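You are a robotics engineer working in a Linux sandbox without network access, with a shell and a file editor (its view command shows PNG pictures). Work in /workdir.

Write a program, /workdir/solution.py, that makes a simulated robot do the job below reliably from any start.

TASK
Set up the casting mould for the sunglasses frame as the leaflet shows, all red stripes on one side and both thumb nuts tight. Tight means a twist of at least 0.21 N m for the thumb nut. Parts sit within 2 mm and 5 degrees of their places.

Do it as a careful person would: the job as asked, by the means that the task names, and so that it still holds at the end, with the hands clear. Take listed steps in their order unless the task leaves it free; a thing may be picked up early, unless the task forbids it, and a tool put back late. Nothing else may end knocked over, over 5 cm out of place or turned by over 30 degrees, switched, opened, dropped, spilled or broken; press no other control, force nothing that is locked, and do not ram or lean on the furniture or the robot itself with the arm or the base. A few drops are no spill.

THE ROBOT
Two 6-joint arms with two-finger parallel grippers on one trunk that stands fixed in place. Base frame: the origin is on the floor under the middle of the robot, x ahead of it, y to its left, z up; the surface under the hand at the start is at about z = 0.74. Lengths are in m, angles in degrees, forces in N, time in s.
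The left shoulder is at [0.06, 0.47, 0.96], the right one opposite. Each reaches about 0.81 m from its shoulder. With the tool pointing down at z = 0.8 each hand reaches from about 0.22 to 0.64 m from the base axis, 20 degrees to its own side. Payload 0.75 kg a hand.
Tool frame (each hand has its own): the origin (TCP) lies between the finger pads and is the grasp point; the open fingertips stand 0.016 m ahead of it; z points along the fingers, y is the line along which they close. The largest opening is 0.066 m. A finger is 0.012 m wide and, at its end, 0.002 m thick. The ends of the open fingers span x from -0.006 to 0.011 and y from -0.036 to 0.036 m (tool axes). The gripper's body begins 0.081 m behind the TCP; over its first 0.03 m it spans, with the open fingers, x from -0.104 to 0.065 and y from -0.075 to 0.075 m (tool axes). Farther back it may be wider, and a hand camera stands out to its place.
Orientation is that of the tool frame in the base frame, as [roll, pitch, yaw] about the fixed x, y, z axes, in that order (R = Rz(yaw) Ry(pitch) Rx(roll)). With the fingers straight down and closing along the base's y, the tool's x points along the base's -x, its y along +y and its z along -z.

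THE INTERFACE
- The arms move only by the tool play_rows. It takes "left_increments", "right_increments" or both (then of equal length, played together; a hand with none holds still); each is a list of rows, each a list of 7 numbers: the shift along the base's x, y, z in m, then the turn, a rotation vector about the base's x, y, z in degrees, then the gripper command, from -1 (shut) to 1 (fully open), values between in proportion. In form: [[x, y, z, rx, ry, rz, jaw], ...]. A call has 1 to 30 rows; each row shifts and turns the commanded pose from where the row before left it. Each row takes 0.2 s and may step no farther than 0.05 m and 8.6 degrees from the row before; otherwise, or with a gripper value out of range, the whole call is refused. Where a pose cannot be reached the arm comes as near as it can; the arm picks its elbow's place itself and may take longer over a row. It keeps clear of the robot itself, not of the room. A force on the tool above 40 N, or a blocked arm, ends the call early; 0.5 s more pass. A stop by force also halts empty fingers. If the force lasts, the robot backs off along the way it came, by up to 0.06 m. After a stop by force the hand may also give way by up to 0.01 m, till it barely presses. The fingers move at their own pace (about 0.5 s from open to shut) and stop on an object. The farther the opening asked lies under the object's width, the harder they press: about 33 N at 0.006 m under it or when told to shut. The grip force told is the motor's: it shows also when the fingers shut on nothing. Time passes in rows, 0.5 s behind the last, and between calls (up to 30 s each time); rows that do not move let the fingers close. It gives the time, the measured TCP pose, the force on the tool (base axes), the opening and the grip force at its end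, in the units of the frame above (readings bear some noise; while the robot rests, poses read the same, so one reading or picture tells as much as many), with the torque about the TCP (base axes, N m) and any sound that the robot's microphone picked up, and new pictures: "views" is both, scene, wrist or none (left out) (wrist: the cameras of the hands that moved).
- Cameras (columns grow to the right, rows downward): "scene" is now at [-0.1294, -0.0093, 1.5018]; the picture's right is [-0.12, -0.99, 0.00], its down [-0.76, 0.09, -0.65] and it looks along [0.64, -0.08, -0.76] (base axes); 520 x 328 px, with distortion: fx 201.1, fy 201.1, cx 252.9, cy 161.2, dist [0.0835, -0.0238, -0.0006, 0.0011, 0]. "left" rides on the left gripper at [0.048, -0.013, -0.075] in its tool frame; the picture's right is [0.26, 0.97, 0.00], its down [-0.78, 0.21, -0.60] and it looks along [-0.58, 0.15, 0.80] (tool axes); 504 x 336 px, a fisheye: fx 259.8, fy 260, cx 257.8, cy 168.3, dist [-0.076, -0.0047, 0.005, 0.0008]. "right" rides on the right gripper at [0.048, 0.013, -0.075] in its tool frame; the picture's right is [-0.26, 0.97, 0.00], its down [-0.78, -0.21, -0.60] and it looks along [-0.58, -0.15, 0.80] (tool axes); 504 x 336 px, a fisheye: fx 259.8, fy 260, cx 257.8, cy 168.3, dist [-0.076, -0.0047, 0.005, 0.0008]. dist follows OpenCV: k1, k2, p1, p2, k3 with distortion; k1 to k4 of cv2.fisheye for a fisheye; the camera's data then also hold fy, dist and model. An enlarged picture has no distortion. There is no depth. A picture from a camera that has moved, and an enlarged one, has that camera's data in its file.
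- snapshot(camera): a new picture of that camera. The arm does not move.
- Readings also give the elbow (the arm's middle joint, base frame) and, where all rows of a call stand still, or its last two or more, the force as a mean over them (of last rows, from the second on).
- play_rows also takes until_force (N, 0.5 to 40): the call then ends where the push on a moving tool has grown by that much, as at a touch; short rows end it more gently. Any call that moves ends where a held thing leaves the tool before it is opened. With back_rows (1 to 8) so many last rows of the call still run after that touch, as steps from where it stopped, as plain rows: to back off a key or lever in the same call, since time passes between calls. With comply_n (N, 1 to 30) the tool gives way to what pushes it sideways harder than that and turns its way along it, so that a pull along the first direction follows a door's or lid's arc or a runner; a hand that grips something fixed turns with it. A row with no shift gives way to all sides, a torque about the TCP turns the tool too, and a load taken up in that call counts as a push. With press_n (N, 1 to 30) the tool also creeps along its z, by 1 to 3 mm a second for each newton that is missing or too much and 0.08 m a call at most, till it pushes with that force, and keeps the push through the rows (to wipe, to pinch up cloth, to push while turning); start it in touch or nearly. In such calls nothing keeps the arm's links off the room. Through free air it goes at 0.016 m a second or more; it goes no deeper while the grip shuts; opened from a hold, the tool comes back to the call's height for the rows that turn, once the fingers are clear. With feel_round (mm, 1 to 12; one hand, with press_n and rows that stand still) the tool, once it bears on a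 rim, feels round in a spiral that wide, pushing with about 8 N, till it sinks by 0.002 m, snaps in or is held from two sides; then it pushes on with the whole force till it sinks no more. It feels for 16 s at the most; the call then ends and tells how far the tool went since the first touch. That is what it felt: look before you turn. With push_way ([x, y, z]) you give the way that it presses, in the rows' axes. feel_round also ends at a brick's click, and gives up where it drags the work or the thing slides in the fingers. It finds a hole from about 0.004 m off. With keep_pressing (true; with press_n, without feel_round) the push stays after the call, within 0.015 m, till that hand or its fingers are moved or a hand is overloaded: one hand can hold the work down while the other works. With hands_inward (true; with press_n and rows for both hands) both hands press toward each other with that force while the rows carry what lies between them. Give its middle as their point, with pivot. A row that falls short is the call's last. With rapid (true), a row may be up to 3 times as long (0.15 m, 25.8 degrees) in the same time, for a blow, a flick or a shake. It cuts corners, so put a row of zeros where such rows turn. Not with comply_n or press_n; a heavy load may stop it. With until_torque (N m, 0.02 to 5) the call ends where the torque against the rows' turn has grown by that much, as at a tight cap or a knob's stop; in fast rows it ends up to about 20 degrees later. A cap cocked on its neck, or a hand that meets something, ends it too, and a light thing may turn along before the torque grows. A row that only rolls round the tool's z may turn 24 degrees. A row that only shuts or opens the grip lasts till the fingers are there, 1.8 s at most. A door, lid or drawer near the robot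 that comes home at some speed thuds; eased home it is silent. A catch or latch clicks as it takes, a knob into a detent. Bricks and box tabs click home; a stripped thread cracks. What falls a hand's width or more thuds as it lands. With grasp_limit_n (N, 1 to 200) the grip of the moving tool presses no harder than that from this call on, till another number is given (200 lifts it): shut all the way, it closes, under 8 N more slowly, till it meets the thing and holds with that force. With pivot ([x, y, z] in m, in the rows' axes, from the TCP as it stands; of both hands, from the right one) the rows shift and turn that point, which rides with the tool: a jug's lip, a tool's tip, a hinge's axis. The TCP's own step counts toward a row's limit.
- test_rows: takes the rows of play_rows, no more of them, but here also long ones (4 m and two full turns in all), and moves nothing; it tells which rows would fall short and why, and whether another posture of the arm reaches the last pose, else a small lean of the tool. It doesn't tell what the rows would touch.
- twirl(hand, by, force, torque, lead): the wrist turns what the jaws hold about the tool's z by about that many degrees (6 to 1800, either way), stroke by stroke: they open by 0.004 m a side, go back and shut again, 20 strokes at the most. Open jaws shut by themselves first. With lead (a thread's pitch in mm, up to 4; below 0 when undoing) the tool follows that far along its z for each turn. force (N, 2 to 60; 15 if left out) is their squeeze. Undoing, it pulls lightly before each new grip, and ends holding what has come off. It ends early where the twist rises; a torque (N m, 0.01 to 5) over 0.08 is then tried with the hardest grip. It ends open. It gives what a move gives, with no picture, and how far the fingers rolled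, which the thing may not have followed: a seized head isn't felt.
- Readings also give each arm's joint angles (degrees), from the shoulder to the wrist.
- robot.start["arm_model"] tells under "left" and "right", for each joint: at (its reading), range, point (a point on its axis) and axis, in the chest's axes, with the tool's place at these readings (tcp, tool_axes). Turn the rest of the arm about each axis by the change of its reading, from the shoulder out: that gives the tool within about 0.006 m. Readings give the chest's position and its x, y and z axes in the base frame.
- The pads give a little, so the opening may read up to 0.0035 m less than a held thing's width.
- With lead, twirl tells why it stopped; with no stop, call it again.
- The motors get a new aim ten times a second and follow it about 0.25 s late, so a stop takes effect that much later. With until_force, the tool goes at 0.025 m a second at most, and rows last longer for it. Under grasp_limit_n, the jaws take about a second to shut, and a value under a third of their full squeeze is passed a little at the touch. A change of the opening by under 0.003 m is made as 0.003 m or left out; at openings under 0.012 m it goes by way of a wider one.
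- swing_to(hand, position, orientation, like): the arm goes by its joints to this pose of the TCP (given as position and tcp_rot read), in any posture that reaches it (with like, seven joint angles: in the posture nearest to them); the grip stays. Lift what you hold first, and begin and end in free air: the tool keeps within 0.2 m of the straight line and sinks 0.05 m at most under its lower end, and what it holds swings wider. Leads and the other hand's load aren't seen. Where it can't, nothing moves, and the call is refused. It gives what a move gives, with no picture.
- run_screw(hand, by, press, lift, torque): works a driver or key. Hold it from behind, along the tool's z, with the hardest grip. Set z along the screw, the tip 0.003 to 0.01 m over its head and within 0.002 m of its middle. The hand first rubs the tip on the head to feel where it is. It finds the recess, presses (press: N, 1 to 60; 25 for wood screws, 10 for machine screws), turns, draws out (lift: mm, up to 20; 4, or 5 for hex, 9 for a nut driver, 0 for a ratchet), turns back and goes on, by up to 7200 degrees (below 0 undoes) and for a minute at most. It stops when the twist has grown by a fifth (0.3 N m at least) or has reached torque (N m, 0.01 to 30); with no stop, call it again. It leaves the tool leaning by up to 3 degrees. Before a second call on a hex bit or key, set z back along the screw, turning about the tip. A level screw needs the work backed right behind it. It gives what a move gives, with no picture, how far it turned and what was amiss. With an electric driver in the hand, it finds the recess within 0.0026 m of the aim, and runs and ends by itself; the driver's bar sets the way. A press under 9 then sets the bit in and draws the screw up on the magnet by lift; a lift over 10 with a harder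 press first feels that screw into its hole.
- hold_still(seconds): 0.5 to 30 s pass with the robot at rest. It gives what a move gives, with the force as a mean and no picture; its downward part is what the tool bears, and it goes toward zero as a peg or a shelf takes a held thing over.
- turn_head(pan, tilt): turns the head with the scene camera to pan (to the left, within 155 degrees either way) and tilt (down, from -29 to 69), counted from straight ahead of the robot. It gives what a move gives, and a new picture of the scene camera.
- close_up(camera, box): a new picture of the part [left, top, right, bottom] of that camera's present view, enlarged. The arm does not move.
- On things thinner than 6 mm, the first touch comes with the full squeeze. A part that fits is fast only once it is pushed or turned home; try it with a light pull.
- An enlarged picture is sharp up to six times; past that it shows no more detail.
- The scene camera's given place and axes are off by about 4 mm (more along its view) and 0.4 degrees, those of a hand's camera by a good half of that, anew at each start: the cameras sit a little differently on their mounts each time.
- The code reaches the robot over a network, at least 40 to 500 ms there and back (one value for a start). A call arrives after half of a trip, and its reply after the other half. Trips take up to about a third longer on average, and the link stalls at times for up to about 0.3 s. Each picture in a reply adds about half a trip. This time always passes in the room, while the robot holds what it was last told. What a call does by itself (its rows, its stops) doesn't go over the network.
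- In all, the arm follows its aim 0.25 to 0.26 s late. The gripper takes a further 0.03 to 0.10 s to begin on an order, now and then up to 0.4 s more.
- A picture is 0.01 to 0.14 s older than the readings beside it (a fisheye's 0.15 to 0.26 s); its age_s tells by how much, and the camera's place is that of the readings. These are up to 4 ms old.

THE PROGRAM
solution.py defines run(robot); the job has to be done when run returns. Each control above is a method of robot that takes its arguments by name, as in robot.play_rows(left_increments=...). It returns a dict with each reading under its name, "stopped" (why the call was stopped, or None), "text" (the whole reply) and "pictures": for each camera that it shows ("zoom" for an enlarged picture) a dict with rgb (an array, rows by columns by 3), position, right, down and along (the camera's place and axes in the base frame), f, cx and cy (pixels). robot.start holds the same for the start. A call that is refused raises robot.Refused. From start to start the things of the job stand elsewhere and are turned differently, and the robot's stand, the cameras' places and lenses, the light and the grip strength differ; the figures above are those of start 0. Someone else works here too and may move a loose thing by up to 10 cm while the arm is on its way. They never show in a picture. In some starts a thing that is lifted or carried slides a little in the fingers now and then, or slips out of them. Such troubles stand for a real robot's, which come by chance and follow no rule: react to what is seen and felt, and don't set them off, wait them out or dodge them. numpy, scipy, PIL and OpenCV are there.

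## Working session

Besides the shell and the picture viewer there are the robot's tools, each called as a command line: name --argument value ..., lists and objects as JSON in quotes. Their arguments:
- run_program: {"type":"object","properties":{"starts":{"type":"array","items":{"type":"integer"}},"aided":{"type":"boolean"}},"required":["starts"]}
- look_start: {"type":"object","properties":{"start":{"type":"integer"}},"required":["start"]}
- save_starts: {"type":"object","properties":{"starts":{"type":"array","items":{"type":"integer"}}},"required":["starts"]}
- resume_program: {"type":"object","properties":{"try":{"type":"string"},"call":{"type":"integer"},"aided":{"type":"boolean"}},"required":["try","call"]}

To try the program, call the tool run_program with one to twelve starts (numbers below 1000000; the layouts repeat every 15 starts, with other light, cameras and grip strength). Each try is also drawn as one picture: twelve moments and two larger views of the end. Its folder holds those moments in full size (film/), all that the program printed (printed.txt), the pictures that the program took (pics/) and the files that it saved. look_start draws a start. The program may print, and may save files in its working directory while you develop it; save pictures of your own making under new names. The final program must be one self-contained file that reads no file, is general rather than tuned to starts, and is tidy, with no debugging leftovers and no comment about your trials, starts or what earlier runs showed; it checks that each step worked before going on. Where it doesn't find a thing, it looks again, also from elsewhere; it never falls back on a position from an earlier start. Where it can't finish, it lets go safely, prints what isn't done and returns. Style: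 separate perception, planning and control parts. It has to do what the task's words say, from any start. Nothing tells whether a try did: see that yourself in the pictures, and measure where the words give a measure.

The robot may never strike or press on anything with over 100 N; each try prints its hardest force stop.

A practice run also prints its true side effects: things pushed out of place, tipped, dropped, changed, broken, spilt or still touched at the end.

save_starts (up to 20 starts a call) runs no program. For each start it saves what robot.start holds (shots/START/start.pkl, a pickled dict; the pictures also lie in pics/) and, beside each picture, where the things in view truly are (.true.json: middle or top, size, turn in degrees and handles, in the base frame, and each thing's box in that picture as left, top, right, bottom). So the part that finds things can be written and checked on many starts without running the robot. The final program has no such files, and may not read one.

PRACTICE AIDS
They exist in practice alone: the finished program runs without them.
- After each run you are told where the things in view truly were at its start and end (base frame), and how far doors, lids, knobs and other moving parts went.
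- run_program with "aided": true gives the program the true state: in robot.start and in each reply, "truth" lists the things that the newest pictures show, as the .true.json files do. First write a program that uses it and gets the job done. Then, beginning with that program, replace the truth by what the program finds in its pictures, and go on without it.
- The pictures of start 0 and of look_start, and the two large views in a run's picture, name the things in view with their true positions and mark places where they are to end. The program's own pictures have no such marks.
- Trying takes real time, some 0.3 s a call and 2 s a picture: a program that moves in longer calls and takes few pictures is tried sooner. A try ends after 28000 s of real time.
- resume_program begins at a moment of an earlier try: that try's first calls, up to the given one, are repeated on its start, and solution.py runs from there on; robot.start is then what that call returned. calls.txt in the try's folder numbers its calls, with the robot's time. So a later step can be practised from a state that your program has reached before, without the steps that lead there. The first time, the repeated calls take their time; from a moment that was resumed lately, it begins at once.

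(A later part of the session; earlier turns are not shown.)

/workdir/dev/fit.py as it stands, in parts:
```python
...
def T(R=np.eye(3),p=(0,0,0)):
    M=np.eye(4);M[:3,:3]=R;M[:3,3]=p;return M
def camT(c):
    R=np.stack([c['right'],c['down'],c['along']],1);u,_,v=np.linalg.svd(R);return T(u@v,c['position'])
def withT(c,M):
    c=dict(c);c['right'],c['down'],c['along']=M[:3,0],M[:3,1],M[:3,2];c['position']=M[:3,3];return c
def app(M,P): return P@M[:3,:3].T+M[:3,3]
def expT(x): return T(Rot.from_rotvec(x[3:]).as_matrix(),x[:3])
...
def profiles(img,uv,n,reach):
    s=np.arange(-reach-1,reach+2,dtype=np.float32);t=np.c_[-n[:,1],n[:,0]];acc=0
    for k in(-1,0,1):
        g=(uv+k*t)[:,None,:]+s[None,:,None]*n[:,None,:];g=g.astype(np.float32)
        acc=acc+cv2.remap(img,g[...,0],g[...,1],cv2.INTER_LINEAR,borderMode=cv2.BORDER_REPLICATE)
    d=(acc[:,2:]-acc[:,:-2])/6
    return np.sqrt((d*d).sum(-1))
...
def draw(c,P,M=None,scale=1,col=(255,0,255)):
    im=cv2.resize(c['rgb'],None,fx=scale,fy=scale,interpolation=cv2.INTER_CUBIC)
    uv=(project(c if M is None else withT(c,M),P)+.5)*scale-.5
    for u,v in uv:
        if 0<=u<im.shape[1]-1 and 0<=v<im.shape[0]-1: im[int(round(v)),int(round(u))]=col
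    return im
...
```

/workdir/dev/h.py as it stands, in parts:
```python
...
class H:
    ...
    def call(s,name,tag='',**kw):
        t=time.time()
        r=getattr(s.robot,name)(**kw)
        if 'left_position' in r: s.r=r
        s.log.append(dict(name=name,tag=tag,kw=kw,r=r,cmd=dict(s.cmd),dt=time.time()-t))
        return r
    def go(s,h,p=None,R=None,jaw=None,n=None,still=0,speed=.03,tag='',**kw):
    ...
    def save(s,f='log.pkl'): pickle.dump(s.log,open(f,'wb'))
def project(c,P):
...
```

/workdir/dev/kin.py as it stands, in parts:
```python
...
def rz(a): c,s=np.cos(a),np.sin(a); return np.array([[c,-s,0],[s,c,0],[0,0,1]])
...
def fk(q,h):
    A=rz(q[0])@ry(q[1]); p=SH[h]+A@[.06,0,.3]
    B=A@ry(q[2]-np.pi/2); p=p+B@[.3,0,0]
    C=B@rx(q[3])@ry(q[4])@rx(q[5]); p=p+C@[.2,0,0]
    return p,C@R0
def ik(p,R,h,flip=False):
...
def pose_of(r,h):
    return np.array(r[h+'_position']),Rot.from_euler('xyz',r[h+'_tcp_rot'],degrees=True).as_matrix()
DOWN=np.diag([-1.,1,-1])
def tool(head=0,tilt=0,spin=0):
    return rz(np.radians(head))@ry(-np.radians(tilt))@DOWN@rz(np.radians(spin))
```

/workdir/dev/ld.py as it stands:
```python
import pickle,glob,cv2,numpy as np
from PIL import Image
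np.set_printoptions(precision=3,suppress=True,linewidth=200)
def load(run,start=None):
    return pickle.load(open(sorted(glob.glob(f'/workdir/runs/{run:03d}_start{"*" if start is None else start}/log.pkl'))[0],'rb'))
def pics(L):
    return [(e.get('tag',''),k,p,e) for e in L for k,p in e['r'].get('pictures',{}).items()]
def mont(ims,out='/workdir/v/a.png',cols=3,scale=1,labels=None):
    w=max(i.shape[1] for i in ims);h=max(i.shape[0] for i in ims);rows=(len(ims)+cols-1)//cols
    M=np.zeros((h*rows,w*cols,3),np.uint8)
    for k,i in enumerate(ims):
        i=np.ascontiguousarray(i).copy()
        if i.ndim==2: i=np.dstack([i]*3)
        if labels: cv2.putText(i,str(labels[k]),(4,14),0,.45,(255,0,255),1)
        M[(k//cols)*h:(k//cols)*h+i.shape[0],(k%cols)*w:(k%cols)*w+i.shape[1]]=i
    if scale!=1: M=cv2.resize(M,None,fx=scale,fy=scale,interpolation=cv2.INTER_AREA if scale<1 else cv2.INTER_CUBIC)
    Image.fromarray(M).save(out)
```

View /workdir/v/a.png

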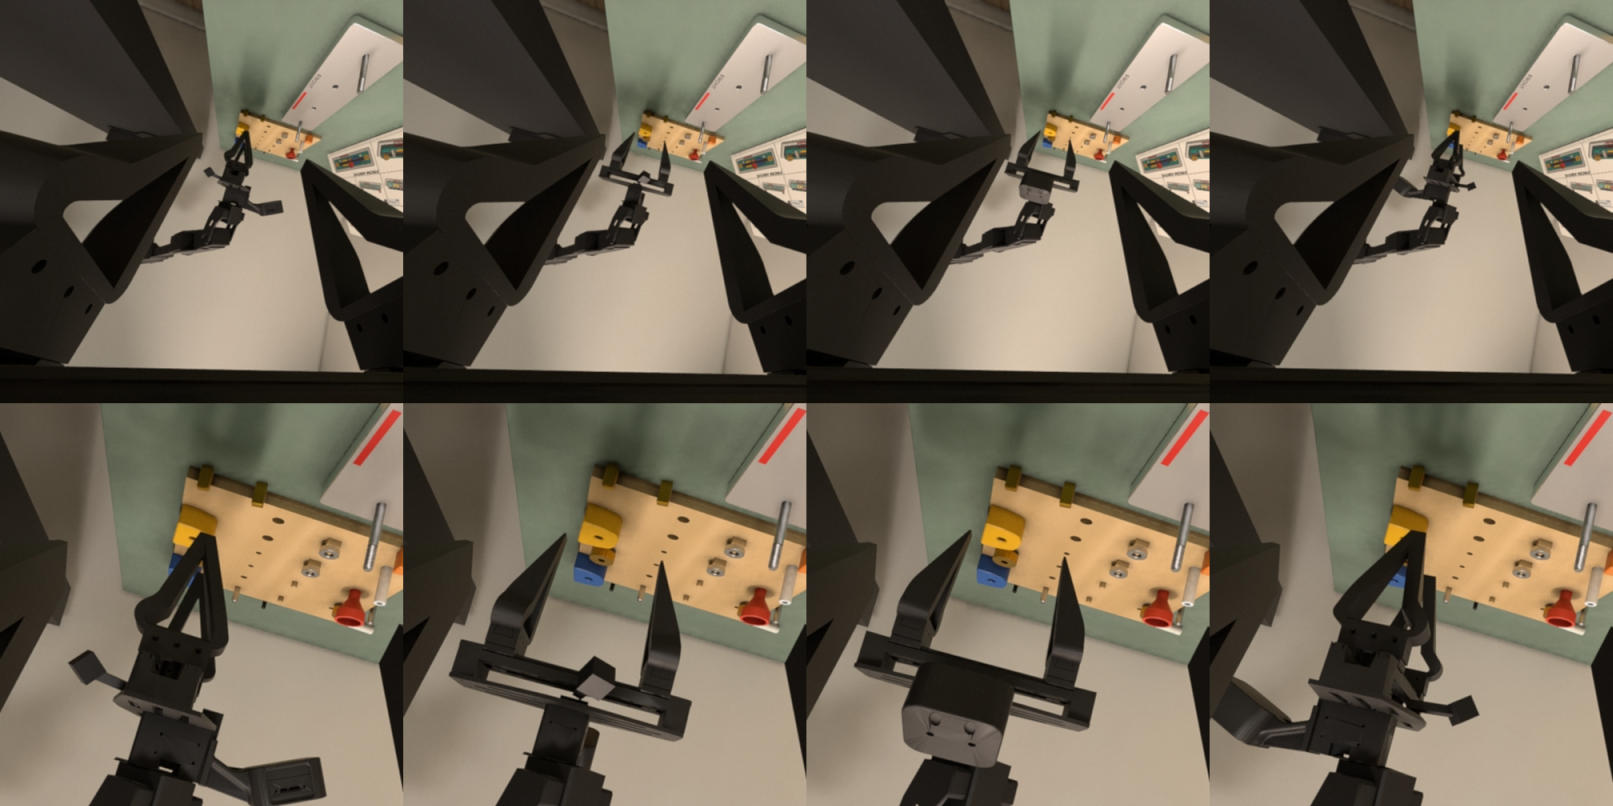

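```bash
cd /workdir
cd dev; cat > solid.py <<'EOF'
import numpy as np, cv2
from scipy.spatial import ConvexHull
MM=1e-3
def unit(v): return v/(np.linalg.norm(v,axis=-1,keepdims=True)+1e-12)
def circle(r,x=0,y=0,n=32):
    a=(np.arange(n)+.5)*2*np.pi/n; r=r*(1+(np.pi/n)**2/4); return np.c_[x+r*np.cos(a),y+r*np.sin(a)]
def box(w,h,r=0,x=0,y=0):
    arc=np.linspace(0,np.pi/2,5) if r else np.zeros(1)
    return np.array([[x+sx*(w/2-r)+r*np.cos(a+k*np.pi/2),y+sy*(h/2-r)+r*np.sin(a+k*np.pi/2)] for k,(sx,sy) in enumerate([(1,1),(-1,1),(-1,-1),(1,-1)]) for a in arc])
def grown(o,d):
    t=unit(np.roll(o,-1,0)-o);n=np.c_[t[:,1],-t[:,0]];m=np.roll(n,1,0)
    return o+d*(n+m)/(1+(n*m).sum(1))[:,None]
class Solid:
    def __init__(s,step=2.0,counts=None):
        s.step=step;s.e=[];s.hulls=[];s.counts=counts;s.used=[]
    def _edges(s,a,b,n1,n2,use):
        l=np.linalg.norm(b-a,axis=1)
        if s.counts is None: n=np.diff(np.floor(np.r_[0,np.cumsum(l)]/s.step+.5)).astype(int) if use=='ring' else np.round(l/s.step).astype(int)
        else: n=s.counts[len(s.used)]
        s.used.append(n)
        i=np.repeat(np.arange(len(a)),n);f=(np.arange(n.sum())-np.repeat(np.cumsum(n)-n,n)+.5)/n[i]
        s.e.append(((a[i]+(b-a)[i]*f[:,None])*MM,unit(b-a)[i],n1[i],n2[i]))
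    def loft(s,rings,hole=False,skip=(),hull=True,caps=(-1,1)):
        V=np.array([np.c_[o,np.full(len(o),z)] for o,z in rings]);W=np.roll(V,-1,1)
        N=unit(np.cross(W[:-1]-V[:-1]+W[1:]-V[1:],V[1:]-V[:-1]))*(-1 if hole else 1)
        cap=lambda z:np.tile([0,0,float(z)],(1,V.shape[1],1))
        F=np.concatenate([cap(caps[0]),N,cap(caps[1])])
        for k in range(len(V)):
            if k not in skip: s._edges(V[k],W[k],F[k],F[k+1],'ring')
        if not hole:
            for k in range(len(N)): s._edges(V[k],V[k+1],np.roll(N[k],1,0),N[k],'side')
            if hull: s.hulls.append(V.reshape(-1,3)*MM)
        return s
    def prism(s,o,z0,z1,top=0,bottom=0,**kw):
        r=([(grown(o,-bottom),z0),(o,z0+bottom)] if bottom else [(o,z0)])+([(o,z1-top),(grown(o,-top),z1)] if top else [(o,z1)])
        return s.loft(r,**kw)
    def turned(s,prof,x=0,y=0,**kw): return s.loft([(circle(r,x,y),z) for r,z in prof],**kw)
    def opening(s,o,z,chamfer=0):
        r=[(o,z-chamfer-1),(o,z-chamfer)]+([(grown(o,chamfer),z)] if chamfer else [])
        return s.loft(r,hole=True,skip=(0,))
    def mark(s,o,z):
        V=np.c_[o,np.full(len(o),z)];up=np.tile([0,0,1.],(len(o),1));s._edges(V,np.roll(V,-1,0),up,up*.5,'ring');return s
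    def done(s,planes=True):
        s.P,s.D,s.N1,s.N2=(np.concatenate(x) for x in zip(*s.e))
        s.sharp=(s.N1*s.N2).sum(1)<.87
        if planes: s.planes=[np.unique(np.round(ConvexHull(h).equations,6),axis=0) for h in s.hulls]
        return s
    def visible(s,eye):
        v=unit(eye-s.P);a=(s.N1*v).sum(1)>0;b=(s.N2*v).sum(1)>0
        i=np.flatnonzero((a^b)|(a&b&s.sharp))
        return i[~s.hides(s.P[i],eye)] if len(s.hulls)>1 else i
    def hides(s,P,eye,margin=-2.5e-4):
        out=np.zeros(len(P),bool)
        for E in s.planes:
            a=P@E[:,:3].T+E[:,3]-margin;b=E[:,:3]@eye+E[:,3]-margin;d=a-b;t=a/np.where(np.abs(d)<1e-12,1e-12,d)
            out|=np.where(d>0,t,0).max(1).clip(0)<np.where(d<=0,t,1).min(1).clip(max=1)
        return out
EOF
cat > ba.py <<'EOF'
"""bundle adjustment of shape parameters, object poses and camera corrections on edges"""
from fit import *; from solid import *
def fingermask(c,dark=42):
    m=(cv2.GaussianBlur(c['rgb'],(0,0),1.2).max(2)<dark).astype(np.uint8)
    k=max(7,int(c['f']/28))|1
    return cv2.dilate(cv2.morphologyEx(m,cv2.MORPH_OPEN,np.ones((k,k))),np.ones((k+2,k+2)))
def bundle(views,build,th,D,reaches=(6,4,3,3),fixed=(),prior=None,camfree=True,verbose=True,minsig=.6):
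    """views: [(pic,group)], build(th,counts)->[(Solid,T)], D: group->4x4 correction"""
    th=dict(th);keys=[k for k in th if k not in fixed];groups=sorted({g for c,g in views},key=str);nk=len(keys)
    imgs=[(cv2.GaussianBlur(c['rgb'].astype(np.float32),(0,0),.6),fingermask(c)) for c,g in views];th0=dict(th)
    for reach in reaches:
        S=build(th,None);cn=[s.used for s,_ in S];WP=lambda S:[app(F,s.P) for s,F in S];W0=WP(S)
        dW=[[(a-b)/.01 for a,b in zip(WP(build({**th,k:th[k]+.01},cn)),W0)] for k in keys]
        rows=[]
        for (c,g),(img,fm) in zip(views,imgs):
            M=camT(c)@D[g];cc=withT(c,M);Hh,Wd=img.shape[:2];Ps=[];Ds=[];dP=[]
            for j,(s,F) in enumerate(S):
                i=s.visible(app(np.linalg.inv(F),M[:3,3]))
                for j2,(s2,F2) in enumerate(S):
                    if j2!=j and len(i): Fi=np.linalg.inv(F2);i=i[~s2.hides(app(Fi,W0[j][i]),app(Fi,M[:3,3]))]
                Ps.append(W0[j][i]);Ds.append(s.D[i]@F[:3,:3].T);dP.append(np.array([d[j][i] for d in dW]).reshape(nk,len(i),3))
            P=np.concatenate(Ps);Dd=np.concatenate(Ds);dP=np.concatenate(dP,1)
            uv=project(cc,P);t=unit(project(cc,P+1e-4*Dd)-uv);n=np.c_[-t[:,1],t[:,0]]
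            ok=(uv[:,0]>3)&(uv[:,0]<Wd-4)&(uv[:,1]>3)&(uv[:,1]<Hh-4)&(unit(P-M[:3,3])@M[:3,2]>.3)
            ok[ok]=fm[uv[ok,1].astype(int),uv[ok,0].astype(int)]==0
            P,uv,n,dP=P[ok],uv[ok],n[ok],dP[:,ok]
            if len(P)<5: continue
            gr=profiles(img,uv,n,reach);s_=np.arange(-reach,reach+1)
            pk=(gr[:,1:-1]>=gr[:,:-2])&(gr[:,1:-1]>gr[:,2:])&(gr[:,1:-1]>1.5)
            off=(s_[1:-1]+.5*(gr[:,:-2]-gr[:,2:])/np.minimum(gr[:,:-2]-2*gr[:,1:-1]+gr[:,2:],-1e-6))*pk;st=np.minimum(gr[:,1:-1],12)*pk
            G=np.stack([((project(cc,P+e*1e-5)-uv)*n).sum(1)/1e-5 for e in np.eye(3)],1)
            J=np.zeros((len(P),nk+6*len(groups)));J[:,:nk]=(dP*G).sum(2).T
            if camfree:
                Gc=G@M[:3,:3];Pc=app(np.linalg.inv(M),P);o=nk+6*groups.index(g);J[:,o:o+3]=-Gc;J[:,o+3:o+6]=-np.cross(Pc,Gc)
            rows.append((J,off,st,np.full(len(P),groups.index(g))))
        J,off,st,gi=(np.concatenate(x) for x in zip(*rows));x=np.zeros(J.shape[1])
        pw=np.r_[[1/(prior or {}).get(k,1.)**2 for k in keys],np.tile([2e4]*3+[3e2]*3,len(groups))]
        for sig in np.geomspace(reach/1.5,max(reach/6,minsig),8):
            r=off-(J@x)[:,None];w=st*np.exp(-.5*(r/sig)**2);tot=w.sum(1);tgt=(w*off).sum(1)/(tot+1e-9);wi=tot/(tot+2)
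            A=(J.T*wi)@J+np.diag(pw);x=np.linalg.solve(A,(J.T*wi)@tgt)
        for i,k in enumerate(keys): th[k]+=x[i]
        for i,g in enumerate(groups): D[g]=D[g]@expT(x[nk+6*i:nk+6*i+6])
    res=tgt-J@x;C=np.sqrt(np.diag(np.linalg.inv(A)))
    q={g:(int((gi==i).sum()),wi[gi==i].mean() if (gi==i).any() else 0,np.sqrt((wi*res**2)[gi==i].sum()/(wi[gi==i].sum()+1e-9)),C[nk+6*i:nk+6*i+6]) for i,g in enumerate(groups)}
    if verbose: print(' '.join('%s=%.2f(%.2f)'%(k,th[k],C[i]) for i,k in enumerate(keys)),'| inl %.2f rms %.2f'%(wi.mean(),np.sqrt((wi*res**2).sum()/wi.sum())))
    return th,D,q
def overlay(c,S,D=np.eye(4),scale=1):
    M=camT(c)@D;Ps=[]
    for j,(s,F) in enumerate(S):
        P=app(F,s.P[s.visible(app(np.linalg.inv(F),M[:3,3]))])
        for j2,(s2,F2) in enumerate(S):
            if j2!=j and len(P): Fi=np.linalg.inv(F2);P=P[~s2.hides(app(Fi,P),app(Fi,M[:3,3]))]
        Ps.append(P)
    P=np.concatenate(Ps);return draw(c,P[(P-M[:3,3])@M[:3,2]>0.005],M,scale)
def FR(x,y,yaw,z=740): return T(rz(np.radians(yaw)),np.array([x,y,z])*MM)
def bolster(t,cn=None):
    s=Solid(2,cn).prism(box(248,90,t['br']),0,t['bt'],top=t['bc'])
    for sx in(-1,1):
        s.turned([(t['sr'],t['bt']),(t['sr'],70-t['sc']),(t['sr']-t['sc'],70)],sx*t['sx'],0,caps=(1,1))
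        s.opening(circle(t['hr'],sx*t['hx'],t['hy']),t['bt'],t['hc'])
    s.mark(box(t['rw'],t['rh'],0,t['rx'],t['ry']),t['bt'])
    return s.done(cn is None)
EOF
python3 - <<'EOF'
from ld import *; from ba import *
L=load(7);P=pics(L)[3:]
th=dict(br=6,bt=12,bc=.8,sr=4,sc=1,sx=97,hr=4.2,hx=34,hy=0,hc=.8,rw=60,rh=7,rx=30,ry=-37)
build=lambda t,cn:[(bolster(t,cn and cn[0]),FR(529,-45,-90))]
V=[(p,t) for t,k,p,e in P if t.startswith('bol')]
D={g:np.eye(4) for c,g in V}
W=[v for v in V if v[0]['f']<300]
_,D,q=bundle(W,build,th,D,(30,20,12,8,5),fixed=th)
th,D,q=bundle(W,build,th,D,(8,5,3),fixed=('br','bc','sc','hc','hr','sr'))
th,D,q=bundle(V,build,th,D,(8,5,4,3,3))
for g,d in D.items(): print(g,d[:3,3]*1e3,Rot.from_matrix(d[:3,:3]).as_rotvec(degrees=True),q[g][:3])
mont([overlay(c,build(th,None),D[g]) for c,g in [V[i] for i in (1,3,4,8,9,13)]],cols=3)
EOF
```

```text
 | inl 0.69 rms 0.67
bt=13.79(0.06) sx=96.96(0.06) hx=35.21(0.10) hy=-0.26(0.11) rw=59.82(0.22) rh=5.87(0.07) rx=29.78(0.13) ry=-38.15(0.04) | inl 0.65 rms 0.53
br=5.75(0.09) bt=13.53(0.04) bc=0.11(0.02) sr=3.63(0.02) sc=0.65(0.07) sx=97.46(0.04) hr=3.83(0.71) hx=34.83(0.04) hy=-0.39(0.04) hc=0.43(0.71) rw=60.24(0.19) rh=6.12(0.03) rx=29.90(0.10) ry=-38.07(0.03) | inl 0.69 rms 0.47
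bol0 [-0.901  4.148 -4.925] [ 2.039 -1.431  2.849] (2724, np.float64(0.7069321237173942), np.float64(0.45128316522680184))
bol1 [-0.081  3.874 -6.185] [ 0.633 -1.525  3.915] (1851, np.float64(0.6976532750823409), np.float64(0.4725349835021437))
bol2 [-1.376  4.704 -2.396] [ 1.443 -2.898  3.308] (1997, np.float64(0.6498597289713409), np.float64(0.4879915192758599))
```

View /workdir/v/a.png

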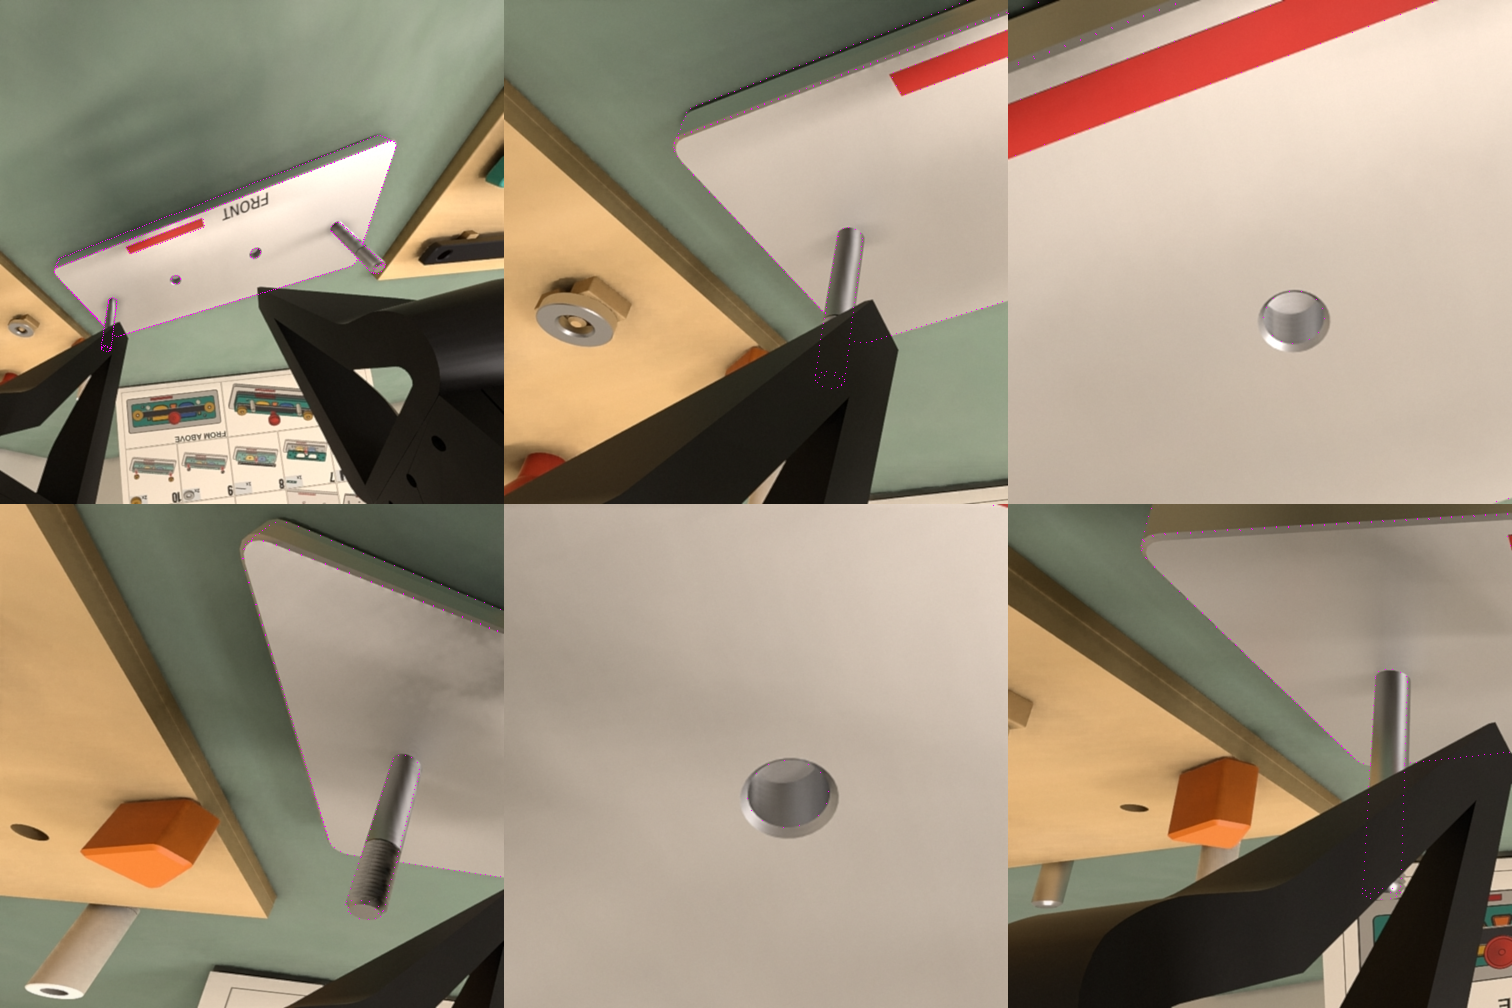

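```bash
cd /workdir/dev; cat > c1.py <<'EOF'
from ld import *; from ba import *
import sys
th=dict(br=6,bt=14,bc=.8,sr=3.9,sc=.8,sx=97,hr=4.2,hx=34.5,hy=0,hc=.8,rw=60,rh=6,rx=30,ry=-38)
B=bolster(th);BD=Solid(4).prism(box(250,250),0,12).done()
def plate(h): return Solid(3).prism(box(224,60,5),0,h).done()
for st,pl in((2,[(392,245),(488,258),-82]),(4,[(385,230),(481,248),-79])):
    L=load(8,st);P=[x for x in pics(L) if x[0]=='cal']
    S=[(B,FR(479,-45,-90)),(BD,FR(449,-325,-90))]
    out=[]
    for t,h,c,e in P:
        best=None
        for k,d0 in enumerate([np.zeros(6)]+([out[-1]['x']] if out and out[-1]['h']==h else [])+[np.r_[0,0,0,.05*v] for v in np.r_[np.eye(3),-np.eye(3)]]):
            _,D,q=bundle([(c,0)],lambda t,cn:S,{},{0:expT(d0)},(20,12,8,5,3,3),verbose=False)
            if best is None or q[0][1]>best[1][1]: best=(D[0],q[0])
            if best[1][1]>.66 and k>0: break
        D,q=best;x=np.r_[D[:3,3],Rot.from_matrix(D[:3,:3]).as_rotvec()]
        i=[k for k,a in enumerate(L) if a is e][0]
        out.append(dict(h=h,D=D,x=x,q=q,c={k:v for k,v in c.items() if k!='rgb'},r={k:v for k,v in L[i-1]['r'].items() if k!='pictures'},cmd=L[i-1]['cmd'][h]))
    pickle.dump(out,open(f'cal{st}.pkl','wb'))
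EOF
time python3 c1.py; cat > c2.py <<'EOF'
from ld import *; from ba import *
np.set_printoptions(precision=2,suppress=True,linewidth=200)
def fkall(q,h):
    A0=rz(q[0]);A=A0@ry(q[1]);e=SH[h]+A@[.06,0,.3];B=A@ry(q[2]-np.pi/2);w=e+B@[.3,0,0];B4=B@rx(q[3]);C=B4@ry(q[4])@rx(q[5])
    return np.array([SH[h],SH[h],e,w,w,w]),np.array([A0[:,2],A[:,1],A[:,1],B[:,0],B4[:,1],C[:,0]]),w+.2*C[:,0],C@R0
for st in(2,4):
  for o in pickle.load(open(f'cal{st}.pkl','rb')):
    h=o['h'];p,R=pose_of(o['r'],h);Mt=T(R,p);X=np.linalg.inv(Mt)@camT(o['c']);Tt=camT(o['c'])@o['D']@np.linalg.inv(X)
    q=ik(p,R,h);qt=ik(Tt[:3,3],Tt[:3,:3],h)
    if st==2 or h=='right': print(st,h[0],'%d %.2f %.2f'%o['q'][:3],np.round(np.degrees(q)).astype(int),None if qt is None else np.degrees(qt-q),np.round(np.degrees(q-ik(*o['cmd'],h)),1))
EOF
python3 c2.py
```

```text
2 r 699 0.72 0.51 [ 56  31  92 -34  35  35] [ 0.9   0.74 -0.71 -1.7  -0.5  -2.96] [-0.2 -0.9  1.8 -0.4 -0.7 -0. ]
2 r 736 0.76 0.41 [ 32  52  42  -1 100  31] [ 0.83 -0.54  1.88 -1.7  -2.15 -3.13] [ 0.2 -0.9  2.  -0.5 -1.2 -0.5]
2 r 776 0.81 0.38 [ 43  42  65  -2  67 -36] [ 1.07  0.31  0.2  -1.96 -1.06 -2.8 ] [-0.5  2.1  0.5  0.6 -0.4 -0.3]
2 r 693 0.73 0.35 [ 26  22  89   0  72 -25] [ 0.92  0.07  0.73 -1.68 -1.51 -3.14] [-0.2  1.7  0.2  0.5 -0.5 -0.8]
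2 r 894 0.73 0.42 [ 14  -1 130  14  30 -12] [ 1.44  0.44  0.25 -2.6  -1.73 -1.99] [ 0.1  0.9  0.1 -0.1  0.  -0.3]
2 r 966 0.74 0.50 [38 43 53  0 96 22] [ 0.8   0.43  0.04 -1.51 -0.93 -3.29] [ 0.  -0.7  1.8 -0.4 -0.9  0. ]
2 r 635 0.68 0.38 [ 20  18 100   7  55 -36] [ 0.99  0.22  0.58 -1.74 -1.6  -3.17] [-0.2  1.8 -0.   0.3 -0.1 -0.1]
2 r 826 0.79 0.45 [ 37  22  96  15  41 -76] [ 1.18  0.51 -0.53 -2.37 -0.27 -2.26] [-0.5 -0.3  0.9  1.2  0.5 -1.2]
2 r 1015 0.78 0.40 [  5   6 133  43  28 -27] [ 1.55  0.37 -0.01 -2.16 -1.62 -2.31] [ 0.1  0.7  0.4 -0.2 -0.6  0. ]
2 r 383 0.76 0.41 [ 12   6 130  13  25  19] [ 1.05  0.66 -0.18 -2.29 -1.14 -2.52] [ 0.1 -0.9  1.1 -1.4 -0.2  1.3]
2 r 979 0.75 0.44 [  27   19  111   45   31 -122] [ 1.27  0.34  0.26 -1.53 -1.56 -3.32] [-0.7 -0.5  0.8  1.5  1.1 -1.2]
2 r 509 0.73 0.36 [ 18  33  78  -2  74 -43] [ 1.09 -0.29  1.41 -1.99 -2.01 -2.7 ] [-0.3 -0.9  1.5  1.  -0.7 -0.8]
2 r 380 0.68 0.34 [ 20  44  59   2  92 -29] [ 1.1  -0.64  2.03 -1.91 -2.32 -2.78] [-0.4 -0.6  1.3  0.4 -0.5 -0.7]
2 r 919 0.69 0.53 [ 43  20 108  -9  33  40] [ 1.07  0.68 -0.19 -2.49 -1.2  -2.23] [-0.1  1.6  0.3 -1.1 -0.1  0.6]
2 r 714 0.74 0.40 [ 36  45  60   2  73 -21] [ 0.98  0.36  0.16 -1.84 -1.   -2.93] [-0.1 -1.2  2.5  0.6 -1.5 -0.3]
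2 r 374 0.64 0.37 [ 21  45  56   3  92 -19] [ 1.09 -0.58  1.91 -1.93 -2.23 -2.87] [-0.1  1.5  2.1  0.2 -1.5 -0.4]
2 r 453 0.75 0.40 [ 22  20 102  -2  54  34] [ 0.72  0.44  0.12 -1.66 -1.27 -3.42] [ 0.   1.5  0.2 -0.7 -0.3  0.3]
2 r 583 0.76 0.37 [ 42  52  43   2  81 -28] [ 1.14  0.41  0.03 -2.06 -0.99 -2.8 ] [-0.6 -1.2  2.8  0.5 -1.7 -0.4]
2 r 437 0.63 0.40 [ 24  21  98   0  62 -11] [ 1.16  0.09  0.79 -2.04 -1.76 -2.62] [-0.1  1.2  0.6  0.6 -0.7 -0.6]
2 r 934 0.70 0.47 [ 32  24  92  18  46 -29] [ 0.93  0.51 -0.4  -1.65 -0.49 -3.04] [-0.5 -0.7  1.6  0.8 -0.7 -0.8]
2 r 701 0.65 0.58 [36 32 85 -6 55 -2] [ 0.8   0.75 -0.81 -1.38  0.01 -3.38] [-0.4 -0.8  1.5  0.1 -1.  -0.3]
2 r 785 0.68 0.45 [ 34  13 115 -17  29 -20] [ 1.07  0.71 -0.06 -2.53 -1.2  -2.25] [-0.4  1.3 -0.1  1.8  0.1 -2.3]
2 r 669 0.66 0.50 [ 43   2 128 -28  31  37] [ 0.94  0.77 -0.33 -2.05 -0.93 -2.67] [-0.1  0.6  0.3 -0.9 -0.2  0.5]
2 r 849 0.73 0.39 [ 39  40  56   0  83 -18] [ 1.01  0.15  0.54 -1.85 -1.31 -2.9 ] [-0.1 -0.8  1.7  0.3 -1.1 -0.1]
2 r 558 0.75 0.39 [ 42  31  88  -9  58 115] [ 0.66  0.27  0.36 -1.84 -1.42 -3.19] [ 0.3  2.4 -1.  -1.2  1.7  1. ]
2 r 1122 0.70 0.44 [ 40  20 114 -34  25  -9] [ 1.04  0.64 -0.19 -2.5  -0.72 -2.23] [-0.1  1.2  0.5  1.1 -0.8 -0.9]
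2 l 837 0.75 0.42 [-49  52  40   6  76  12] [ 0.41 -1.05  1.56 -0.93 -0.64 -1.25] [ 0.6  0.4 -1.8 -1.7  2.1  1.1]
2 l 922 0.66 0.46 [-40  44  60  -7  73  27] [ 0.53 -0.38  0.35 -1.18 -0.03 -0.97] [ 0.4  2.  -1.3 -1.4  1.7  0.7]
2 l 513 0.62 0.53 [-42  17 108  -1  33   3] [ 0.4  -0.44 -0.22 -0.9   1.02 -1.5 ] [ 0.8  0.4 -0.3 -3.1  1.6  3.1]
2 l 1189 0.76 0.40 [-56  38  61   5  67 -67] [ 0.27 -0.67  0.83 -1.12 -0.03 -1.23] [ 0.1 -1.3  1.3  0.4 -0.5  0.1]
2 l 1220 0.73 0.48 [-46  45  48  -8  78  25] [ 0.57 -0.31 -0.02 -1.19  0.45 -1.07] [ 0.5  0.3 -1.7 -1.6  2.3  0.6]
2 l 1068 0.66 0.47 [-44  45  60 -12  65   9] [ 0.39 -0.71  1.05 -0.99 -0.48 -1.1 ] [ 0.3 -0.5 -0.5 -1.2  1.4  0.9]
2 l 1178 0.72 0.46 [-31  37  71 -23  62 101] [ 0.58  0.23 -0.5  -1.52  0.25 -0.84] [ 0.2  2.7 -3.   0.4  4.4 -1.1]
2 l 1055 0.67 0.45 [-46  37  68  -1  65 -14] [ 0.27 -0.42  0.16 -0.81  0.49 -1.45] [ 0.7 -1.4  1.1 -1.5 -0.   1.3]
2 l 1109 0.62 0.43 [-43  33  88 -17  32  48] [ 0.48 -0.43  0.65 -1.45 -0.5  -0.66] [ 0.6  1.3 -1.  -2.3  3.   2.4]
2 l 846 0.71 0.47 [-58  39  71  19  49 -88] [ 0.21 -0.39  0.43 -1.14  0.17 -1.42] [-0.1 -1.4  1.5  0.8 -0.4 -0.4]
2 l 1182 0.65 0.42 [-49  45  53  -2  70   0] [ 0.32 -0.65  0.87 -0.85 -0.31 -1.35] [ 0.4 -1.5  1.4 -1.5  0.   0.9]
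2 l 901 0.63 0.40 [-54  45  58  13  58  24] [ 0.45 -0.67  0.89 -0.92 -0.51 -1.36] [ 0.8  1.1 -1.2 -2.8  2.5  2.2]
2 l 974 0.64 0.51 [-47  33  79  -4  53  -7] [ 0.18 -0.4   0.01 -0.6   0.67 -1.87] [ 0.5  0.8  0.5 -1.4  0.5  1.6]
2 l 1169 0.77 0.37 [-51  43  49   0  81 -58] [ 0.29 -0.91  1.31 -1.02 -0.37 -1.11] [ 0.2 -2.1  2.6 -0.2 -1.2  0.3]
2 l 1353 0.77 0.40 [-32  17 106 -25  32  84] [ 0.69 -0.14 -0.38 -1.38  0.68 -0.81] [ 0.7  0.9 -1.9  0.1  4.8 -0.1]
2 l 1098 0.69 0.44 [-44  33  79  -6  48 -14] [ 0.25 -0.54  0.74 -0.77 -0.26 -1.5 ] [ 0.7 -1.9  1.7 -1.8  0.1  2. ]
4 r 731 0.72 0.52 [ 56  31  92 -33  35  34] [ 0.68  0.59 -1.31 -1.57  0.05  3.39] [-0.5 -0.6  1.2  0.4 -0.4 -0.9]
4 r 547 0.76 0.42 [ 32  52  41  -1 101  31] [ 0.43  0.64 -0.97 -2.36 -0.36  3.93] [ 0.3  0.1  0.1 -0.5 -0.2 -0.3]
4 r 773 0.79 0.45 [ 43  43  64  -1  68 -36] [ 1.09  1.56 -2.52 -2.52  0.75  4.67] [-0.5  2.3 -0.7  0.7  0.7 -0.7]
4 r 628 0.65 0.36 [ 26  21  89   0  72 -26] [ 0.75  0.91 -1.19 -2.11 -0.19  4.1 ] [-0.2  1.   0.3  0.7 -0.4 -0.9]
4 r 1174 0.65 0.46 [ 14  -2 130  14  30 -13] [ 1.12  0.49 -0.91 -3.38 -0.19  5.52] [-0.   0.5 -0.1  0.2  0.3 -0.7]
4 r 1097 0.67 0.45 [38 43 52  0 97 22] [ 0.56  1.12 -1.61 -2.41  0.06  4.1 ] [ 0.  -0.1  0.3 -0.5 -0.2 -0.1]
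4 r 635 0.53 0.43 [ 20  18 100   8  55 -37] [ 1.23  0.49 -0.59 -2.65 -0.69  4.96] [-0.3  1.6 -0.6  0.5  0.5 -0.3]
4 r 817 0.79 0.45 [ 37  22  95  15  42 -77] [ 1.43  0.86 -1.86 -3.32  0.93  5.83] [-0.8 -0.1 -0.   1.1  1.3 -1.3]
4 r 768 0.77 0.42 [  5   6 132  44  29 -29] [ 0.79  0.37 -0.7  -3.34 -0.43  5.33] [-0.1  0.9 -0.1  0.5 -0.  -1. ]
4 r 269 0.74 0.36 [ 12   6 130  13  25  19] [ 0.52  0.3  -0.41 -2.75 -0.46  4.43] [ 0.1 -0.7  0.8 -1.4 -0.2  1.4]
4 r 971 0.75 0.47 [  27   20  110   44   31 -122] [ 1.66  0.07 -0.64 -4.27 -0.47  6.85] [-0.8  0.2 -0.6  0.8  1.8 -0.5]
4 r 449 0.64 0.40 [ 18  34  77  -2  75 -43] [ -8.57   0.99   2.02  10.01  -4.02 -12.08] [-0.3 -0.1  0.1  1.  -0.1 -1. ]
4 r 433 0.51 0.45 [ 20  45  57   2  92 -29] [ 1.12  0.22 -0.05 -2.58 -1.25  4.91] [-0.6  0.1 -0.1  0.4 -0.2 -0.7]
4 r 947 0.69 0.51 [ 43  20 107  -8  34  39] [ 0.55  0.43 -0.39 -2.73 -0.79  4.34] [-0.2  1.3 -0.3 -0.5  0.7  0.3]
4 r 660 0.72 0.39 [ 36  46  58   2  74 -21] [ 0.87  1.08 -1.69 -2.38  0.01  4.4 ] [-0.4 -0.2  0.8  0.6 -0.8 -0.3]
4 r 632 0.63 0.38 [ 21  45  54   3  93 -19] [ 1.    0.84 -1.11 -2.56 -0.44  4.68] [-0.2  1.9  0.2  0.4 -0.4 -0.5]
4 r 334 0.75 0.35 [ 22  20 101  -2  54  34] [ 0.52  0.27 -0.2  -2.57 -0.8   4.17] [-0.1  1.4 -0.1 -0.5 -0.2  0.4]
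4 r 589 0.75 0.39 [ 42  53  43   2  82 -28] [ 1.08  2.09 -3.69 -2.64  1.19  4.71] [-0.8 -0.9  2.5  0.9 -1.5 -0.5]
4 r 455 0.53 0.35 [ 24  21  97   0  63 -12] [ 0.93  0.72 -0.82 -2.54 -0.53  4.59] [-0.2  1.5 -0.3  0.6 -0.2 -0.8]
4 r 924 0.70 0.46 [ 31  24  91  18  47 -30] [ 0.88  1.33 -2.43 -2.85  1.2   5.21] [-0.8 -0.4  0.9  0.8  0.2 -0.9]
4 r 901 0.60 0.55 [36 32 85 -6 55 -2] [ 0.67  1.11 -2.   -2.05  0.87  3.95] [-0.5 -0.7  1.3  0.2 -1.1 -0.8]
4 r 814 0.62 0.45 [ 34  13 115 -17  29 -20] [ 0.98  0.68 -1.17 -1.67  0.1   3.67] [-0.7  1.3 -0.5  2.2  0.3 -2.6]
4 r 886 0.71 0.51 [ 42   2 127 -27  30  36] [ 0.69  0.35 -0.6  -2.26 -0.46  4.2 ] [-0.8  0.9 -0.2  0.  -0.6 -0.7]
4 r 830 0.70 0.43 [ 38  41  55   1  84 -19] [ 0.84  1.29 -1.83 -2.33 -0.05  4.32] [-0.6 -0.2  0.5  0.6 -0.5 -0.7]
4 r 576 0.69 0.42 [ 42  31  88 -10  58 115] [ 0.66 -0.33  1.02 -2.87 -1.18  4.63] [ 0.3  2.6 -1.5 -1.5  1.9  1. ]
4 r 1025 0.64 0.47 [ 39  20 113 -33  25 -11] [ 1.25  0.55 -1.04 -2.    0.21  4.18] [-0.7  1.5 -0.   2.2 -0.8 -2.7]
real	0m14.368s
user	0m13.987s
sys	0m0.680s
```

```bash
cd /workdir/dev; cat > c3.py <<'EOF'
from ld import *; from ba import *
from scipy.optimize import least_squares
np.set_printoptions(precision=2,suppress=True,linewidth=200)
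def fkall(q,h):
    A0=rz(q[0]);A=A0@ry(q[1]);e=SH[h]+A@[.06,0,.3];B=A@ry(q[2]-np.pi/2);w=e+B@[.3,0,0];B4=B@rx(q[3]);C=B4@ry(q[4])@rx(q[5])
    return np.array([SH[h],SH[h],e,w,w,w]),np.array([A0[:,2],A[:,1],A[:,1],B[:,0],B4[:,1],C[:,0]]),w+.2*C[:,0],C@R0
def grav(q,h):
    O,A,p,R=fkall(q,h);e,w=O[2],O[3]
    ms=[(.79,SH[h]+.68*(e-SH[h]),1),(.32,e+.35*(w-e),2),(.41,e+.85*(w-e),3),(.115,w+.045*R[:,2],4),(.7,w+.115*R[:,2]-.008*R[:,0],5)]
    return np.array([sum(m*np.cross(c-O[j],[0,0,-9.81])@A[j] for m,c,l in ms if l>=j) for j in range(6)])
if __name__=='__main__':
 for st in(2,4):
  for h in('right','left'):
    O=[o for o in pickle.load(open(f'cal{st}.pkl','rb')) if o['h']==h and np.linalg.norm(o['x'][3:])<.13 and o['q'][1]>.58]
    Q=[];X=[];Tt=[];G=[];dq=[]
    for o in O:
        p,R=pose_of(o['r'],h);X.append(np.linalg.inv(T(R,p))@camT(o['c']));Tt.append(camT(o['c'])@o['D']);Q.append(ik(p,R,h));G.append(grav(Q[-1],h));dq.append(Q[-1]-ik(*o['cmd'],h))
    G=np.array(G);dq=np.array(dq)
    for name,use in(('off',[0]),('off+cam',[0,1]),('+world',[0,1,2]),('+flex',[0,1,2,3]),('+gsign',[0,1,2,3,4]),('+dq',[0,1,2,3,5]),('all',[0,1,2,3,4,5])):
        def res(x,show=False):
            x=x.reshape(6,6)*np.isin(np.arange(6),use)[:,None];r=[]
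            for q,Xc,M,g,d,o in zip(Q,X,Tt,G,dq,O):
                p,R=fk(q+x[0]+x[3]*g+x[4]*np.tanh(g/.03)+x[5]*d,h);E=np.linalg.inv(M)@expT(x[2])@T(R,p)@Xc@expT(x[1])
                # error at a point 0.17 m ahead of the camera
                r.append(np.r_[(app(E,np.array([0,-.08,.17]))-[0,-.08,.17])*1e3,Rot.from_matrix(E[:3,:3]).as_rotvec(degrees=True)*3])
            if show: return np.array(r)
            return np.r_[np.ravel(r),x.ravel()*np.r_[[3]*6,[100]*3,[50]*3,[300]*3,[100]*3,[5]*6,[20]*6,[1]*6]+0]
        f=least_squares(res,np.zeros(36),loss='soft_l1');r=res(f.x,True);x=f.x.reshape(6,6)
        print(st,h,name,'rms mm',np.sqrt((r[:,:3]**2).mean(0)),'deg',np.sqrt((r[:,3:]**2).mean(0))/3)
        if name in('+flex','all'): print('    off',np.degrees(x[0]),'cam',x[1,:3]*1e3,np.degrees(x[1,3:]),'\n    flex',np.degrees(x[3]),'gs',np.degrees(x[4]),'dq',x[5])
EOF
python3 c3.py
```

```text
2 right off rms mm [0.66 1.11 0.82] deg [0.28 0.18 0.16]
2 right off+cam rms mm [0.37 0.62 0.4 ] deg [0.22 0.14 0.12]
2 right +world rms mm [0.2  0.28 0.45] deg [0.2  0.14 0.12]
2 right +flex rms mm [0.21 0.3  0.45] deg [0.2  0.13 0.13]
    off [ 0.91 -0.07 -0.04 -1.74 -0.83 -3.3 ] cam [ 1.36 -2.23  4.76] [ 0.08  0.01 -0.04] 
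    flex [0.   0.   0.01 0.52 0.27 1.19] gs [-0.09  0.07  3.76 -4.98 -1.72  2.03] dq [ 0.1   0.15 -0.02  0.28 -0.1   0.03]
2 right +gsign rms mm [0.21 0.3  0.45] deg [0.19 0.13 0.13]
2 right +dq rms mm [0.21 0.3  0.41] deg [0.19 0.13 0.13]
2 right all rms mm [0.21 0.3  0.41] deg [0.19 0.12 0.13]
    off [ 0.91 -0.1   0.05 -1.73 -0.85 -3.31] cam [ 1.36 -2.21  5.03] [ 0.04  0.01 -0.03] 
    flex [-0.    0.   -0.    0.5   0.31  0.2 ] gs [ 0.   -0.    0.    0.03  0.01  0.11] dq [ 0.03  0.02  0.03 -0.   -0.03 -0.03]
2 left off rms mm [1.22 1.01 0.92] deg [0.21 0.16 0.09]
2 left off+cam rms mm [0.28 0.46 0.65] deg [0.16 0.13 0.07]
2 left +world rms mm [0.27 0.4  0.65] deg [0.15 0.14 0.07]
2 left +flex rms mm [0.28 0.41 0.56] deg [0.16 0.13 0.08]
    off [ 0.15 -0.33  0.67 -1.1   0.29 -1.28] cam [ 1.61  0.01 -1.9 ] [-0.12  0.19  0.12] 
    flex [ 0.    0.06 -0.29 -0.3   0.19  0.43] gs [ 0.22  2.75 -1.3   1.75  0.36  0.57] dq [ 0.    0.    0.02 -0.01 -0.   -0.01]
2 left +gsign rms mm [0.23 0.37 0.57] deg [0.16 0.14 0.08]
2 left +dq rms mm [0.27 0.4  0.53] deg [0.15 0.13 0.09]
2 left all rms mm [0.24 0.36 0.55] deg [0.15 0.13 0.09]
    off [ 0.16 -0.45  0.77 -1.13  0.19 -1.26] cam [ 1.83 -0.19 -1.95] [-0.1   0.31  0.21] 
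    flex [-0.    0.07 -0.32  0.06 -0.01 -0.02] gs [-0.   -0.01  0.02 -0.08  0.04  0.  ] dq [-0.06  0.01  0.03  0.05  0.08  0.02]
4 right off rms mm [1.96 1.74 1.46] deg [0.34 0.19 0.12]
4 right off+cam rms mm [0.32 0.31 0.51] deg [0.27 0.15 0.1 ]
4 right +world rms mm [0.22 0.29 0.38] deg [0.22 0.14 0.1 ]
4 right +flex rms mm [0.23 0.3  0.38] deg [0.21 0.13 0.1 ]
    off [ 0.73  0.18  0.15 -2.39 -0.76  4.3 ] cam [-0.55  2.57  4.17] [-0.02  0.14  0.12] 
    flex [-0.   -0.   -0.01  0.37  0.12  0.36] gs [-14.5   -1.37  -0.24  -0.25  -5.44  -3.98] dq [-0.05 -0.    0.02 -0.13  0.07  0.04]
4 right +gsign rms mm [0.22 0.3  0.37] deg [0.21 0.13 0.1 ]
4 right +dq rms mm [0.22 0.27 0.35] deg [0.22 0.13 0.11]
4 right all rms mm [0.22 0.28 0.34] deg [0.22 0.13 0.11]
    off [ 0.73  0.14  0.16 -2.41 -0.75  4.32] cam [-0.57  2.61  4.19] [-0.06  0.15  0.13] 
    flex [-0.   -0.   -0.    0.5   0.24  0.09] gs [-0.    0.    0.   -0.   -0.03  0.03] dq [-0.01  0.02  0.01 -0.02 -0.03 -0.03]
4 left off rms mm [1.22 0.98 0.64] deg [0.11 0.11 0.07]
4 left off+cam rms mm [0.32 0.57 0.52] deg [0.11 0.12 0.08]
4 left +world rms mm [0.27 0.39 0.47] deg [0.11 0.1  0.07]
4 left +flex rms mm [0.26 0.37 0.46] deg [0.11 0.1  0.07]
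    off [ 0.4  -0.42  0.81 -1.5  -1.29  0.27] cam [ 2.05  1.28 -0.07] [ 0.    0.01 -0.02] 
    flex [-0.    0.03 -0.11 -0.18  0.02 -0.77] gs [ 1.66  1.47 12.54 -1.45  2.9   3.78] dq [ 0.15 -0.08  0.23  0.05  0.01  0.02]
4 left +gsign rms mm [0.25 0.36 0.47] deg [0.12 0.1  0.07]
4 left +dq rms mm [0.26 0.37 0.45] deg [0.11 0.09 0.07]
4 left all rms mm [0.25 0.35 0.46] deg [0.11 0.09 0.07]
    off [ 0.39 -0.51  0.78 -1.51 -1.27  0.28] cam [ 2.01  1.19 -0.13] [0.   0.07 0.03] 
    flex [ 0.    0.04 -0.11 -0.02 -0.13 -0.09] gs [-0.   -0.01  0.02 -0.03 -0.07 -0.05] dq [-0.03  0.01  0.04  0.02  0.06  0.01]
```

```bash
cd /workdir
cat > solution.py <<'EOF'
import sys; sys.path.insert(0,'/workdir/dev')
from h import *
def run(robot):
    s=H(robot)
    try: body(s)
    finally: s.save()
def jrows(s,h,qs,tag):
    rows=[];p0,R0_=s.cmd[h]
    for q in qs:
        p,R=fk(q,h);rows.append(list(p-p0)+list(Rot.from_matrix(R@R0_.T).as_rotvec(degrees=True))+[1]);p0,R0_=p,R
    s.cmd[h]=(p0,R0_)
    return s.call('play_rows',tag=tag,**{h+'_increments':rows})
def body(s):
    s.go('left',[.25,.45,1.1],DOWN)
    h='right'
    s.go(h,[.47,-.12,.87],tool(40,15,0),tag='big')
    q=ik(*s.cmd[h],h)
    for j,step,n in((0,.05,20),(1,.1,28),(2,.1,22),(3,.1,20),(4,.07,20)):
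        for sg,m in((1,n//2+4),(-1,n+4),(1,n//2)):
            for k in range(m):
                q=q.copy();q[j]+=np.radians(sg*step);jrows(s,h,[q],'j%d'%j)
    A=np.radians([.6,1.8,1.3,1,.8,1])
    for k in range(12):
        q1=q+np.radians(np.random.default_rng(k).uniform(-1,1,6))
        jrows(s,h,[q1+A*(-1)**i*(1-i/12) for i in range(13)],'dither')
EOF
```

```text
(no output)
```

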